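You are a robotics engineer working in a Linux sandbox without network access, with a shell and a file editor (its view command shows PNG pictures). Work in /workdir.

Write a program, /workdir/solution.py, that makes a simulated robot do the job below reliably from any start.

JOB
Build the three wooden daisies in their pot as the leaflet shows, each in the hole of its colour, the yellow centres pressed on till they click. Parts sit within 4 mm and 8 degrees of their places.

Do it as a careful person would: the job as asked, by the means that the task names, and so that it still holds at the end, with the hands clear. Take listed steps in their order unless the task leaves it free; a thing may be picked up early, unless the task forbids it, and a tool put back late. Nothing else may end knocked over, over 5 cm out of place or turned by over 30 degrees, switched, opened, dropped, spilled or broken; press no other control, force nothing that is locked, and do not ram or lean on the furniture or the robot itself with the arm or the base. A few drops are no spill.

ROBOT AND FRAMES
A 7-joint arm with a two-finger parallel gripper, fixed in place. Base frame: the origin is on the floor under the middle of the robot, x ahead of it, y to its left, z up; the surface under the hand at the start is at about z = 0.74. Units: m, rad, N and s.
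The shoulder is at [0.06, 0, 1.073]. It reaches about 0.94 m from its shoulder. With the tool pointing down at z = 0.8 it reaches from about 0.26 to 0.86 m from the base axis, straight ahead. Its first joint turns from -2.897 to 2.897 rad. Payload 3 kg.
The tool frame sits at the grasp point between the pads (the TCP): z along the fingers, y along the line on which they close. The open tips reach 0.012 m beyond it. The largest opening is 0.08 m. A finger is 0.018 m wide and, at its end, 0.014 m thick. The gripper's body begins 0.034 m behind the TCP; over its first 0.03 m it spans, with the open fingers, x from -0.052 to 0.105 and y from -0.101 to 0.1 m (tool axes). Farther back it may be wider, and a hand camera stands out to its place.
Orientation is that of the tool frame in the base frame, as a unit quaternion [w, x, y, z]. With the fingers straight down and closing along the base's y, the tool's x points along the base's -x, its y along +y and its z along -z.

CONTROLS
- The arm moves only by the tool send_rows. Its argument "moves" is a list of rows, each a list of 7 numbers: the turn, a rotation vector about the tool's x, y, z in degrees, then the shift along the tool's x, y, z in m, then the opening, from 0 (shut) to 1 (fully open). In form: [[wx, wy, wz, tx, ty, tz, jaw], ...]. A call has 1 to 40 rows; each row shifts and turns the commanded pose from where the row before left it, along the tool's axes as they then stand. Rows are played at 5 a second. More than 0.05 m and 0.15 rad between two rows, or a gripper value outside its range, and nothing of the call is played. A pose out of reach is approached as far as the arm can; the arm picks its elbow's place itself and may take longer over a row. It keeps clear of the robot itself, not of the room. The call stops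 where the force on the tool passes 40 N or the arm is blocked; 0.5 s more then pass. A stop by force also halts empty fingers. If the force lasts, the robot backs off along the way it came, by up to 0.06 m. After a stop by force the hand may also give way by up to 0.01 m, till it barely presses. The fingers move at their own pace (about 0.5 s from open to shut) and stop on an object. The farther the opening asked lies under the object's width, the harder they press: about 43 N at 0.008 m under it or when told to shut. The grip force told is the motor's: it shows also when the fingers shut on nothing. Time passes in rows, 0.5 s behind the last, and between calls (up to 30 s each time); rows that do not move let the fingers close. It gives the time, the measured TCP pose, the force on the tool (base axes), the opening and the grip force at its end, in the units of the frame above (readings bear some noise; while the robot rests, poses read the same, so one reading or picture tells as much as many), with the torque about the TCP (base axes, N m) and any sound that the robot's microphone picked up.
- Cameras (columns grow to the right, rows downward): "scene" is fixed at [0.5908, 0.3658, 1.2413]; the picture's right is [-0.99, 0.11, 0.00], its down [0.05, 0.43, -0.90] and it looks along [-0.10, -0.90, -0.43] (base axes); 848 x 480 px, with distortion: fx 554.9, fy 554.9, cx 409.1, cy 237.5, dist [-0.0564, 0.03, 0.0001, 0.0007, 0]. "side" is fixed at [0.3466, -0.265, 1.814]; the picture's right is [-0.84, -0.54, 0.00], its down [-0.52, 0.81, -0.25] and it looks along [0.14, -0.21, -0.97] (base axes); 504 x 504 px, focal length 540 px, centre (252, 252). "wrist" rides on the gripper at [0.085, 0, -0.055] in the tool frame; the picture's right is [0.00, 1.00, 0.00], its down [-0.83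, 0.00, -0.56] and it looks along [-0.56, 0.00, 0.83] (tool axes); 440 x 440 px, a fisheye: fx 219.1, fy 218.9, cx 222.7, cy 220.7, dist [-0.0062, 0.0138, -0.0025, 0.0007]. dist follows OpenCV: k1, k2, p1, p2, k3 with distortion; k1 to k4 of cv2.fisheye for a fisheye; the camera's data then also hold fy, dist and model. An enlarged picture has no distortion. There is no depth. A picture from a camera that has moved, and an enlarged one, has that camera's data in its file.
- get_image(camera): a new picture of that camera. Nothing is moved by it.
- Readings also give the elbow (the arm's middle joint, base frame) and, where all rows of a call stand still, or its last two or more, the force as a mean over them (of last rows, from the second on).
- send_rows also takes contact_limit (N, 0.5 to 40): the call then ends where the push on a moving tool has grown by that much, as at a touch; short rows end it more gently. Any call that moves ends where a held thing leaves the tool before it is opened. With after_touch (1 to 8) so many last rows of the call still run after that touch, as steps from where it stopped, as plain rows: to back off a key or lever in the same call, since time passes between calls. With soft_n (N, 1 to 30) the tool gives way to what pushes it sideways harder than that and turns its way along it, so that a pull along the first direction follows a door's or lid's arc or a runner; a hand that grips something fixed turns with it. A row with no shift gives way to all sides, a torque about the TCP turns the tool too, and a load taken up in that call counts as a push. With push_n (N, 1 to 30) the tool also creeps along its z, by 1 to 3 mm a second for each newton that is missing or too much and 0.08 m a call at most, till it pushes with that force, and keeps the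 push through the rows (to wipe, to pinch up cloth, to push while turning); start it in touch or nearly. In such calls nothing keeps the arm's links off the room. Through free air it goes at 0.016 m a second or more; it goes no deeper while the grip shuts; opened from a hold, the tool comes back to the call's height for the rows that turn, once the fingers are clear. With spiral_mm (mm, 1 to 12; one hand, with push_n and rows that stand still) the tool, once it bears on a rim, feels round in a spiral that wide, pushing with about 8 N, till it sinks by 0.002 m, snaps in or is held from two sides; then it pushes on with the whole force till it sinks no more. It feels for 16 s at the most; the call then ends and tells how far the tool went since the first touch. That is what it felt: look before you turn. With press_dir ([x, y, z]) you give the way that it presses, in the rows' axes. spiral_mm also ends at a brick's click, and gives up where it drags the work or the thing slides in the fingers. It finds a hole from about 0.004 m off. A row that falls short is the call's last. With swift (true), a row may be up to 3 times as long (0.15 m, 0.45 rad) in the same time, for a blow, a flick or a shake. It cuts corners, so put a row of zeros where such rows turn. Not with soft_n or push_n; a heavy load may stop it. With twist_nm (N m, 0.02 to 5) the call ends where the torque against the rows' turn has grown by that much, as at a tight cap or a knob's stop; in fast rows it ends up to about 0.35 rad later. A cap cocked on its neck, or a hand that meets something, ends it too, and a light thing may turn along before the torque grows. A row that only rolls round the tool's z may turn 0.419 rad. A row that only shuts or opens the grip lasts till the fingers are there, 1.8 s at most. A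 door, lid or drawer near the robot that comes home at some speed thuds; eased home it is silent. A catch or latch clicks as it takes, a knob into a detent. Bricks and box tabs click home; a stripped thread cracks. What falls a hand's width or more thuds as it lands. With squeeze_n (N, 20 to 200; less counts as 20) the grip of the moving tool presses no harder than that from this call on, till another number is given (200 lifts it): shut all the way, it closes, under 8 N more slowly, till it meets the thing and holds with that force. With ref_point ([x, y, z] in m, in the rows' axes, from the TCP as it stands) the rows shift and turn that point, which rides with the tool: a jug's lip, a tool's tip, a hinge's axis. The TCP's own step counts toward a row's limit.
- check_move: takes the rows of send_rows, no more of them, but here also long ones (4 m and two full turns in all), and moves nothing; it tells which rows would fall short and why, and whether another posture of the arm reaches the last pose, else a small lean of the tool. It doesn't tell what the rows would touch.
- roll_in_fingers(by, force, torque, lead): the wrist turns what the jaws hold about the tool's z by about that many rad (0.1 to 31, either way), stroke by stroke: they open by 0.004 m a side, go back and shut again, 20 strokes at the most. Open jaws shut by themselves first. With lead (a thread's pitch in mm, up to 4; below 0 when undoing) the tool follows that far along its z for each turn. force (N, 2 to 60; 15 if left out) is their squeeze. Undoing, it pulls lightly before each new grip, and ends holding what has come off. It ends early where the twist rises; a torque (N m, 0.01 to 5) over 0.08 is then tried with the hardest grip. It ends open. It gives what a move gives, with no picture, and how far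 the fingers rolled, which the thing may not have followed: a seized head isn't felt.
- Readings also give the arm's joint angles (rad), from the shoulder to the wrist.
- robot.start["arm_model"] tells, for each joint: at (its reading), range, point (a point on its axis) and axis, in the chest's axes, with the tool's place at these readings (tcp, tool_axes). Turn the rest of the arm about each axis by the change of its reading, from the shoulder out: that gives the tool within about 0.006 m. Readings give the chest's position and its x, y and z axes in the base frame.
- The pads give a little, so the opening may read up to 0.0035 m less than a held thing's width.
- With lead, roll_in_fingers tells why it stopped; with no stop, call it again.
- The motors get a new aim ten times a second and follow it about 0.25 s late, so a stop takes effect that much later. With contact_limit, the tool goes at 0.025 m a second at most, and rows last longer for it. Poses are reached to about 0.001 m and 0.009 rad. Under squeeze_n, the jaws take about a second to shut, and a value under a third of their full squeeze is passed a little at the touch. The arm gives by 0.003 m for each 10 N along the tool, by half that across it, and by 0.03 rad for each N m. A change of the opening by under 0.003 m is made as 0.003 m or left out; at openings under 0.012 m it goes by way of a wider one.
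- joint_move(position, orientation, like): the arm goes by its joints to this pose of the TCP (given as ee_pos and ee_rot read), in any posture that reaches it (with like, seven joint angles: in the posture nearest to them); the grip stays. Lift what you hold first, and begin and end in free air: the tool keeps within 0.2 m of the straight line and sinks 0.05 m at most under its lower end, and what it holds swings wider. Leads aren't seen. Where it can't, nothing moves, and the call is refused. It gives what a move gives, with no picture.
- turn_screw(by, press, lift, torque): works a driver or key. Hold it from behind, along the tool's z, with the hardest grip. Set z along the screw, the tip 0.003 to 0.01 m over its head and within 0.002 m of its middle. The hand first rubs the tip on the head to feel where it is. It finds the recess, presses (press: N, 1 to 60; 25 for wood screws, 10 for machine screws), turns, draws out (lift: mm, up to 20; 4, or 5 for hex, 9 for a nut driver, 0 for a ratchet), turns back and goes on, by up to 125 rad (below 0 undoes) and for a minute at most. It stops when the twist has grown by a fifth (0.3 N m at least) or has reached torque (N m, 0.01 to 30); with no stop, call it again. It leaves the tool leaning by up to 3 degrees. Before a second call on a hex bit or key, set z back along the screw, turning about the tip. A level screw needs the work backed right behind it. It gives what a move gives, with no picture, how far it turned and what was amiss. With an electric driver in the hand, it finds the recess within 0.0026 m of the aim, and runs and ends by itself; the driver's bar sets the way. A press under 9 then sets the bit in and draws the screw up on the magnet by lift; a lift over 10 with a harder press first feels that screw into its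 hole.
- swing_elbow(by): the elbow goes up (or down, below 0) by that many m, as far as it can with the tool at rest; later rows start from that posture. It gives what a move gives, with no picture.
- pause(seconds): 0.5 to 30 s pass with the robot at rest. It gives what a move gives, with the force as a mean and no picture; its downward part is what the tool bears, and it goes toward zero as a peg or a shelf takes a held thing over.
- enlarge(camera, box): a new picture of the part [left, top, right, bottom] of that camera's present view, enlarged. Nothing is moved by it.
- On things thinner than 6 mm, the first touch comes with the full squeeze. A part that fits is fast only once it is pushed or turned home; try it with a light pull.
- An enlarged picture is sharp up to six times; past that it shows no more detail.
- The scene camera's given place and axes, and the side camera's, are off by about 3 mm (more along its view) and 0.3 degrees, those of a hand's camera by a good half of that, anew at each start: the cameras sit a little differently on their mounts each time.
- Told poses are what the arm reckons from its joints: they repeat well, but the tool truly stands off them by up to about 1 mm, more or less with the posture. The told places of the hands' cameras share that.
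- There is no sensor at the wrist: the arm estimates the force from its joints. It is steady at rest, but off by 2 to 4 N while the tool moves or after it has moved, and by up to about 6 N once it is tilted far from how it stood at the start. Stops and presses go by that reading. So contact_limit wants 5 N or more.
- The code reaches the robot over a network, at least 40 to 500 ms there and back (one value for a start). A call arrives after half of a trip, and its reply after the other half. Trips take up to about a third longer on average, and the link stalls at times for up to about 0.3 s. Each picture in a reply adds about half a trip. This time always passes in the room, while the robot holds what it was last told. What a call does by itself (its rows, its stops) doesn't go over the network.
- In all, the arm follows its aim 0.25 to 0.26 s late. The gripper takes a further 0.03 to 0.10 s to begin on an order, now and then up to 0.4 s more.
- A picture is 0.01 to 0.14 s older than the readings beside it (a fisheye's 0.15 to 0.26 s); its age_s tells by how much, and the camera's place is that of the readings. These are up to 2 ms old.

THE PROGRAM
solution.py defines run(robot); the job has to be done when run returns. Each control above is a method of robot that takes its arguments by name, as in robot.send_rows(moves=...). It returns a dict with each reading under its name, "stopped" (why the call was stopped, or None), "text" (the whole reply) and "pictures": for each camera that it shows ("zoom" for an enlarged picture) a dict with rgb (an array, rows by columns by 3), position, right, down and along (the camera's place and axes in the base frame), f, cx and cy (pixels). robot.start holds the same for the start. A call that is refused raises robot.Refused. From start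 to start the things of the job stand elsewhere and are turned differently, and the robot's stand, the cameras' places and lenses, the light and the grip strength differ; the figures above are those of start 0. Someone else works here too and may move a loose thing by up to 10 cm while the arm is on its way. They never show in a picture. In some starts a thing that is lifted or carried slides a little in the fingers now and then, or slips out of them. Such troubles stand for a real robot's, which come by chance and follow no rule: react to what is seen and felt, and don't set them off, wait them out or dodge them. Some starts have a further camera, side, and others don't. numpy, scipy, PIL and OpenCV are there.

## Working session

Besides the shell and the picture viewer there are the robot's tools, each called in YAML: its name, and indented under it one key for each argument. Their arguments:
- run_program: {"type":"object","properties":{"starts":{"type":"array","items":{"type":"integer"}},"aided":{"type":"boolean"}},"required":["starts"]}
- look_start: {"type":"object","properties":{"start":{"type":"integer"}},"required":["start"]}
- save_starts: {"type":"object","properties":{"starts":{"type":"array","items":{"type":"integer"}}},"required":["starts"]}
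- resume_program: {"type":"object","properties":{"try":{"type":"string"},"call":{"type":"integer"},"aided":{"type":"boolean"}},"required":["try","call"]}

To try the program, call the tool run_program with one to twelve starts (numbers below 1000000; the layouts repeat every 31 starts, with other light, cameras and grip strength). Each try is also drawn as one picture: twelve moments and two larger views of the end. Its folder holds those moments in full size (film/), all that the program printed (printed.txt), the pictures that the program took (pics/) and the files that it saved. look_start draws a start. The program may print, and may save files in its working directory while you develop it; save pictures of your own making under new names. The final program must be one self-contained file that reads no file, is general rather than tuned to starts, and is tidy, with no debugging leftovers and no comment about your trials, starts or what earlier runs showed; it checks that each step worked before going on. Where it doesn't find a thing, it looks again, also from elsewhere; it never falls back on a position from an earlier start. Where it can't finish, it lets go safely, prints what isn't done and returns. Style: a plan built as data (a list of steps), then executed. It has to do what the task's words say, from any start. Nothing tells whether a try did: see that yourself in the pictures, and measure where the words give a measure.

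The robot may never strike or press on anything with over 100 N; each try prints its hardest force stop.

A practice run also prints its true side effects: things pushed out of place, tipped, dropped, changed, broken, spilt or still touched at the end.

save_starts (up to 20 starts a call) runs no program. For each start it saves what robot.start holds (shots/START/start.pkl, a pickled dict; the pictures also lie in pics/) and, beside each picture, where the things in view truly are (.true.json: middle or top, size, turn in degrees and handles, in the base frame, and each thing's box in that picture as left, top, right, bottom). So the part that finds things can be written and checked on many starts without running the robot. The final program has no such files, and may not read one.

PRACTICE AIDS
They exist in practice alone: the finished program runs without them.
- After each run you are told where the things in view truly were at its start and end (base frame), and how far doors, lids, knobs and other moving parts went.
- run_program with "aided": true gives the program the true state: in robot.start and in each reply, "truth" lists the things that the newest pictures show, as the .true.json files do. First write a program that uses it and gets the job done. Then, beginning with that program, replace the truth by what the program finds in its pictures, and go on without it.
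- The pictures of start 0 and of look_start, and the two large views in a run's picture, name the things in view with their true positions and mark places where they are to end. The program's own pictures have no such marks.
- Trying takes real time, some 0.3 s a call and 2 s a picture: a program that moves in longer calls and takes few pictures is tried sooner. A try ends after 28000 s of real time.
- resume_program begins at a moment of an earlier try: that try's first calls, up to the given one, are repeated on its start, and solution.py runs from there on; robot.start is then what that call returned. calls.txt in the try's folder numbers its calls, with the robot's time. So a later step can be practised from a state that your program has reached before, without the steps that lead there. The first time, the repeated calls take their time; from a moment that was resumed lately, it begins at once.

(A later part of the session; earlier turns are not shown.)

run_program:
  starts: [3110,3111,3113,3115,3116,3118]
  aided: false

```text
start 3110: the program ran to its end; ended at 689 s after 529 calls; force stops 0; side effects: none; picture: runs/058_start3110/film.png
truly, at the start (base frame, m): short stem middle [0.8, 0.12, 0.804], turned -90.0 degrees; leaf sleeve middle [0.759, 0.101, 0.762], turned -118.0 degrees; large blue bloom middle [0.839, -0.103, 0.756], turned 89.0 degrees; medium stem middle [0.8, 0.19, 0.818], turned -90.0 degrees; leaf sleeve middle [0.817, 0.074, 0.762], turned -137.0 degrees; large pink bloom middle [0.832, -0.298, 0.756], turned -2.0 degrees; small white bloom middle [0.685, -0.19, 0.759], turned -90.0 degrees; long stem middle [0.8, 0.26, 0.833], turned -90.0 degrees; leaf sleeve middle [0.756, 0.245, 0.762], turned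 -117.0 degrees; large white bloom middle [0.751, -0.378, 0.756], turned -123.0 degrees; small pink bloom middle [0.685, -0.275, 0.759], turned -90.0 degrees; daisy centre middle [0.576, -0.052, 0.756], turned 174.0 degrees; daisy centre middle [0.548, 0.225, 0.756], turned 173.0 degrees; daisy centre middle [0.61, 0.236, 0.756], turned -49.0 degrees; daisy pot middle [0.68, -0.03, 0.777], turned -90.0 degrees
truly, at the end (base frame, m): short stem middle [0.66, -0.065, 0.832], turned 174.0 degrees; leaf sleeve middle [0.66, -0.065, 0.818], turned -90.0 degrees; large blue bloom middle [0.661, -0.065, 0.867], turned 126.0 degrees; medium stem middle [0.66, 0.005, 0.846], turned -176.0 degrees; leaf sleeve middle [0.66, 0.005, 0.818], turned 150.0 degrees; large pink bloom middle [0.659, 0.005, 0.887], turned 17.0 degrees; small white bloom middle [0.66, 0.005, 0.898], turned -40.0 degrees; long stem middle [0.721, -0.029, 0.861], turned -45.0 degrees; leaf sleeve middle [0.72, -0.03, 0.818], turned -149.0 degrees; large white bloom middle [0.721, -0.029, 0.917], turned -89.0 degrees; small pink bloom middle [0.721, -0.03, 0.928], turned -89.0 degrees; daisy centre middle [0.721, -0.029, 0.94], turned 173.0 degrees; daisy centre middle [0.66, 0.005, 0.91], turned 133.0 degrees; daisy centre middle [0.66, -0.065, 0.882], turned 58.0 degrees; daisy pot middle [0.68, -0.03, 0.777], turned -90.0 degrees; daisy work board middle [0.7, -0.03, 0.756], turned -90.0 degrees
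make room: the large blue bloom is not where it was
The three daisies are built.

start 3111: the program ran to its end; ended at 791 s after 556 calls; force stops 0; side effects: none; picture: runs/058_start3111/film.png
truly, at the start (base frame, m): short stem middle [0.75, 0.12, 0.804], turned -90.0 degrees; leaf sleeve middle [0.723, 0.038, 0.762], turned -86.0 degrees; large blue bloom middle [0.759, -0.123, 0.756], turned -167.0 degrees; medium stem middle [0.75, 0.19, 0.818], turned -90.0 degrees; leaf sleeve middle [0.721, -0.048, 0.762], turned -80.0 degrees; large pink bloom middle [0.688, -0.426, 0.756], turned -98.0 degrees; small white bloom middle [0.635, -0.19, 0.759], turned -90.0 degrees; long stem middle [0.75, 0.26, 0.833], turned -90.0 degrees; leaf sleeve middle [0.706, 0.259, 0.762], turned -69.0 degrees; large white bloom middle [0.787, -0.291, 0.756], turned -165.0 degrees; small pink bloom middle [0.635, -0.275, 0.759], turned -90.0 degrees; daisy centre middle [0.598, -0.128, 0.756], turned -38.0 degrees; daisy centre middle [0.534, 0.266, 0.756], turned -33.0 degrees; daisy centre middle [0.504, 0.212, 0.756], turned 176.0 degrees
truly, at the end (base frame, m): short stem middle [0.61, -0.065, 0.832], turned 180.0 degrees; leaf sleeve middle [0.61, -0.065, 0.818], turned 90.0 degrees; large blue bloom middle [0.61, -0.065, 0.867], turned 126.0 degrees; medium stem middle [0.61, 0.005, 0.846], turned -165.0 degrees; leaf sleeve middle [0.67, -0.031, 0.818], turned 29.0 degrees; large pink bloom middle [0.61, 0.005, 0.887], turned -54.0 degrees; small white bloom middle [0.61, 0.005, 0.898], turned -135.0 degrees; long stem middle [0.67, -0.03, 0.861], turned -105.0 degrees; leaf sleeve middle [0.61, 0.005, 0.818], turned 150.0 degrees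; large white bloom middle [0.67, -0.031, 0.917], turned -126.0 degrees; small pink bloom middle [0.67, -0.03, 0.928], turned -90.0 degrees; daisy centre middle [0.67, -0.03, 0.94], turned -10.0 degrees; daisy centre middle [0.61, -0.065, 0.882], turned 73.0 degrees; daisy centre middle [0.61, 0.005, 0.91], turned 135.0 degrees; daisy pot middle [0.63, -0.03, 0.777], turned -90.0 degrees; daisy work board middle [0.65, -0.03, 0.756], turned -90.0 degrees
The three daisies are built.

start 3113: the program ran to its end; ended at 885 s after 560 calls; force stops 0; side effects: none; picture: runs/058_start3113/film.png
truly, at the start (base frame, m): short stem middle [0.75, 0.22, 0.804], turned -90.0 degrees; leaf sleeve middle [0.786, -0.056, 0.762], turned 91.0 degrees; large blue bloom middle [0.711, -0.052, 0.756], turned 29.0 degrees; medium stem middle [0.75, 0.29, 0.818], turned -90.0 degrees; leaf sleeve middle [0.761, 0.174, 0.762], turned 25.0 degrees; large pink bloom middle [0.612, -0.252, 0.756], turned 94.0 degrees; small white bloom middle [0.635, -0.09, 0.759], turned -90.0 degrees; long stem middle [0.75, 0.36, 0.833], turned -90.0 degrees; leaf sleeve middle [0.655, 0.304, 0.762], turned -19.0 degrees; large white bloom middle [0.709, -0.312, 0.756], turned 78.0 degrees; small pink bloom middle [0.635, -0.175, 0.759], turned -90.0 degrees; daisy centre middle [0.54, 0.22, 0.756], turned -90.0 degrees; daisy centre middle [0.503, 0.305, 0.756], turned 50.0 degrees; daisy centre middle [0.347, 0.309, 0.747], turned -46.0 degrees
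truly, at the end (base frame, m): short stem middle [0.61, 0.035, 0.832], turned -105.0 degrees; leaf sleeve middle [0.67, 0.069, 0.818], turned -150.0 degrees; large blue bloom middle [0.61, 0.035, 0.867], turned 18.0 degrees; medium stem middle [0.61, 0.105, 0.846], turned -91.0 degrees; leaf sleeve middle [0.61, 0.106, 0.818], turned -30.0 degrees; large pink bloom middle [0.61, 0.105, 0.887], turned 162.0 degrees; small white bloom middle [0.61, 0.105, 0.898], turned -45.0 degrees; long stem middle [0.67, 0.07, 0.861], turned -105.0 degrees; leaf sleeve middle [0.61, 0.035, 0.818], turned -91.0 degrees; large white bloom middle [0.67, 0.07, 0.917], turned 90.0 degrees; small pink bloom middle [0.67, 0.07, 0.928], turned -45.0 degrees; daisy centre middle [0.61, 0.105, 0.91], turned -136.0 degrees; daisy centre middle [0.61, 0.035, 0.882], turned 133.0 degrees; daisy centre middle [0.67, 0.07, 0.94], turned -49.0 degrees; daisy pot middle [0.63, 0.07, 0.777], turned -90.0 degrees; daisy work board middle [0.65, 0.07, 0.756], turned -90.0 degrees
mount the yellow centre of the white daisy: the yellow centre lies otherwise than it seemed
The three daisies are built.

start 3115: the program ran to its end; ended at 736 s after 550 calls; force stops 0; side effects: none; picture: runs/058_start3115/film.png
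truly, at the start (base frame, m): short stem middle [0.8, 0.07, 0.804], turned -90.0 degrees; leaf sleeve middle [0.678, 0.105, 0.762], turned 102.0 degrees; large blue bloom middle [0.821, -0.048, 0.756], turned 7.0 degrees; medium stem middle [0.8, 0.14, 0.818], turned -90.0 degrees; leaf sleeve middle [0.754, 0.028, 0.762], turned 108.0 degrees; large pink bloom middle [0.693, -0.397, 0.756], turned 104.0 degrees; small white bloom middle [0.685, -0.24, 0.759], turned -90.0 degrees; long stem middle [0.8, 0.21, 0.833], turned -90.0 degrees; leaf sleeve middle [0.734, 0.254, 0.762], turned -178.0 degrees; large white bloom middle [0.842, -0.414, 0.756], turned -20.0 degrees; small pink bloom middle [0.685, -0.325, 0.759], turned -90.0 degrees; daisy centre middle [0.59, 0.07, 0.756], turned -90.0 degrees; daisy centre middle [0.548, 0.194, 0.756], turned -145.0 degrees; daisy centre middle [0.604, 0.202, 0.756], turned 14.0 degrees; daisy pot middle [0.68, -0.08, 0.777], turned -90.0 degrees; daisy work board middle [0.7, -0.08, 0.756], turned -90.0 degrees
truly, at the end (base frame, m): short stem middle [0.66, -0.115, 0.832], turned 165.0 degrees; leaf sleeve middle [0.66, -0.115, 0.818], turned 89.0 degrees; large blue bloom middle [0.66, -0.115, 0.867], turned 91.0 degrees; medium stem middle [0.66, -0.045, 0.846], turned -180.0 degrees; leaf sleeve middle [0.72, -0.08, 0.818], turned 30.0 degrees; large pink bloom middle [0.661, -0.045, 0.887], turned 90.0 degrees; small white bloom middle [0.66, -0.045, 0.898], turned 180.0 degrees; long stem middle [0.72, -0.08, 0.861], turned -31.0 degrees; leaf sleeve middle [0.66, -0.045, 0.818], turned 149.0 degrees; large white bloom middle [0.721, -0.08, 0.917], turned -126.0 degrees; small pink bloom middle [0.72,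 -0.08, 0.928], turned -90.0 degrees; daisy centre middle [0.721, -0.08, 0.94], turned -102.0 degrees; daisy centre middle [0.66, -0.045, 0.91], turned 171.0 degrees; daisy centre middle [0.66, -0.115, 0.882], turned 133.0 degrees; daisy pot middle [0.68, -0.08, 0.777], turned -90.0 degrees; daisy work board middle [0.7, -0.08, 0.756], turned -90.0 degrees
mount the leaf sleeve of the blue daisy: the leaf sleeve is not where it was
The three daisies are built.

start 3116: the program ran to its end; ended at 747 s after 533 calls; force stops 0; side effects: none; picture: runs/058_start3116/film.png
truly, at the start (base frame, m): short stem middle [0.8, 0.17, 0.804], turned -90.0 degrees; leaf sleeve middle [0.746, 0.155, 0.762], turned 140.0 degrees; large blue bloom middle [0.8, -0.093, 0.756], turned 45.0 degrees; medium stem middle [0.8, 0.24, 0.818], turned -90.0 degrees; leaf sleeve middle [0.69, 0.24, 0.762], turned 0.0 degrees; large pink bloom middle [0.869, -0.252, 0.756], turned 115.0 degrees; small white bloom middle [0.685, -0.14, 0.759], turned -90.0 degrees; long stem middle [0.8, 0.31, 0.833], turned -90.0 degrees; leaf sleeve middle [0.857, 0.355, 0.762], turned 143.0 degrees; large white bloom middle [0.663, -0.312, 0.756], turned 47.0 degrees; small pink bloom middle [0.685, -0.225, 0.759], turned -90.0 degrees; daisy centre middle [0.59, 0.17, 0.756], turned -90.0 degrees; daisy centre middle [0.61, 0.264, 0.756], turned 75.0 degrees; daisy centre middle [0.556, 0.294, 0.756], turned -25.0 degrees; daisy pot middle [0.68, 0.02, 0.777], turned -90.0 degrees; daisy work board middle [0.7, 0.02, 0.756], turned -90.0 degrees
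truly, at the end (base frame, m): short stem middle [0.66, -0.015, 0.832], turned -106.0 degrees; leaf sleeve middle [0.66, 0.055, 0.818], turned 150.0 degrees; large blue bloom middle [0.66, -0.015, 0.867], turned 55.0 degrees; medium stem middle [0.66, 0.055, 0.846], turned -105.0 degrees; leaf sleeve middle [0.66, -0.015, 0.818], turned 91.0 degrees; large pink bloom middle [0.66, 0.055, 0.887], turned -126.0 degrees; small white bloom middle [0.66, 0.054, 0.898], turned -45.0 degrees; long stem middle [0.72, 0.02, 0.861], turned 165.0 degrees; leaf sleeve middle [0.72, 0.02, 0.818], turned 31.0 degrees; large white bloom middle [0.72, 0.019, 0.917], turned 126.0 degrees; small pink bloom middle [0.72, 0.019, 0.928], turned -45.0 degrees; daisy centre middle [0.66, 0.055, 0.91], turned -117.0 degrees; daisy centre middle [0.72, 0.019, 0.94], turned 46.0 degrees; daisy centre middle [0.66, -0.015, 0.882], turned 81.0 degrees; daisy pot middle [0.68, 0.02, 0.777], turned -90.0 degrees; daisy work board middle [0.7, 0.02, 0.756], turned -90.0 degrees
mount the white stem of the white daisy: the white stem has slid in the fingers
The three daisies are built.

start 3118: the program ran to its end; ended at 803 s after 549 calls; force stops 0; side effects: none; picture: runs/058_start3118/film.png
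truly, at the start (base frame, m): short stem middle [0.58, -0.481, 0.804], turned -135.0 degrees; leaf sleeve middle [0.459, -0.598, 0.762], turned -6.0 degrees; large blue bloom middle [0.518, -0.471, 0.756], turned 121.0 degrees; medium stem middle [0.629, -0.431, 0.818], turned -135.0 degrees; leaf sleeve middle [0.643, -0.49, 0.762], turned 30.0 degrees; large pink bloom middle [0.156, -0.744, 0.756], turned 162.0 degrees; small white bloom middle [0.279, -0.619, 0.759], turned -135.0 degrees; long stem middle [0.679, -0.382, 0.833], turned -135.0 degrees; leaf sleeve middle [0.673, -0.243, 0.762], turned -82.0 degrees; large white bloom middle [0.339, -0.836, 0.748], turned -152.0 degrees; small pink bloom middle [0.219, -0.679, 0.759], turned -135.0 degrees; daisy centre middle [0.431, -0.332, 0.756], turned -135.0 degrees; daisy centre middle [0.425, -0.193, 0.749], turned -129.0 degrees; daisy centre middle [0.551, -0.238, 0.756], turned -67.0 degrees
truly, at the end (base frame, m): short stem middle [0.35, -0.513, 0.832], turned 135.0 degrees; leaf sleeve middle [0.417, -0.53, 0.818], turned -15.0 degrees; large blue bloom middle [0.35, -0.512, 0.867], turned -27.0 degrees; medium stem middle [0.4, -0.463, 0.846], turned 150.0 degrees; leaf sleeve middle [0.399, -0.463, 0.818], turned 105.0 degrees; large pink bloom middle [0.4, -0.463, 0.887], turned 154.0 degrees; small white bloom middle [0.4, -0.463, 0.898], turned -180.0 degrees; long stem middle [0.417, -0.531, 0.861], turned 147.0 degrees; leaf sleeve middle [0.35, -0.513, 0.818], turned -135.0 degrees; large white bloom middle [0.416, -0.53, 0.917], turned 10.0 degrees; small pink bloom middle [0.416, -0.531, 0.928], turned -134.0 degrees; daisy centre middle [0.4, -0.463, 0.91], turned -162.0 degrees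; daisy centre middle [0.416, -0.531, 0.94], turned 138.0 degrees; daisy centre middle [0.35, -0.513, 0.882], turned 114.0 degrees; daisy pot middle [0.389, -0.502, 0.777], turned -135.0 degrees; daisy work board middle [0.403, -0.516, 0.756], turned -135.0 degrees
The three daisies are built.
```

View /workdir/runs/057_start3104/film.png

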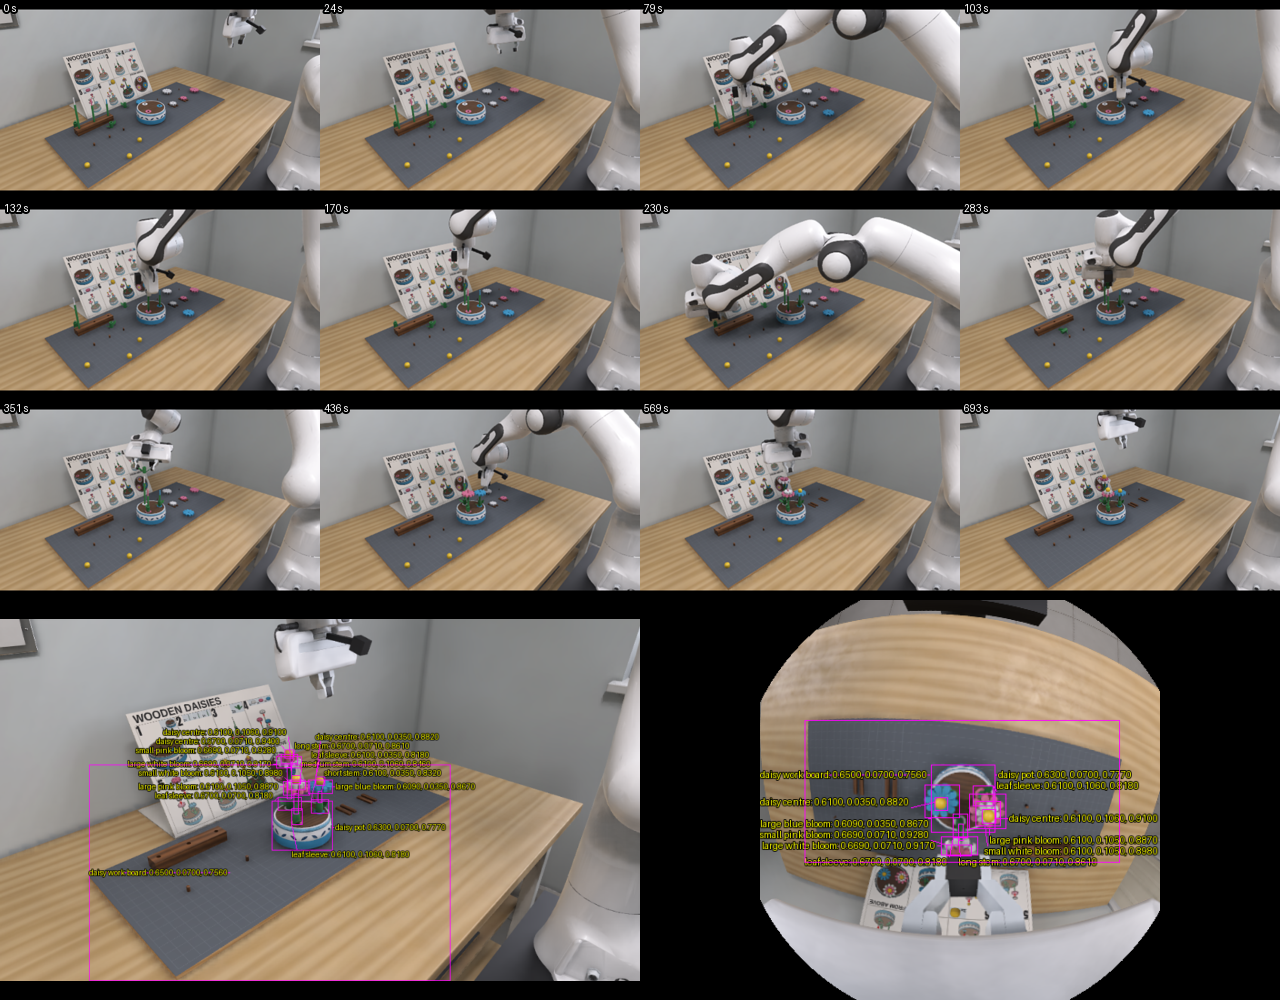

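```bash
cd /workdir && md5sum solution.py runs/058_start3118/solution.py runs/057_start3101/solution.py; grep -niE "#.*(trial|start [0-9]|earlier run|debug|todo)" solution.py; grep -n "^import\|^from" solution.py; cat runs/057_*/printed.txt runs/058_*/printed.txt | sed 's/^[^:]*: //' | sort | uniq -c | cut -c1-130
```

```text
aa193dffbb9b35edba09606071dda936  solution.py
aa193dffbb9b35edba09606071dda936  runs/058_start3118/solution.py
aa193dffbb9b35edba09606071dda936  runs/057_start3101/solution.py
7:import functools
8:import itertools
9:import operator
10:from dataclasses import dataclass, field, replace
12:import cv2
13:import numpy as np
14:from scipy.ndimage import maximum_filter1d
15:from scipy.spatial import ConvexHull
16:from scipy.spatial.transform import Rotation
     12 The three daisies are built.
      1 the arm stopped on its way: stopped in row 9: the held thing left the tool; the commanded pose is now the measured one
      1 the large blue bloom is not where it was
      1 the leaf sleeve is not where it was
      1 the white stem has slid in the fingers
      6 the yellow centre lies otherwise than it seemed
      1 things have moved near the leaf sleeve
```

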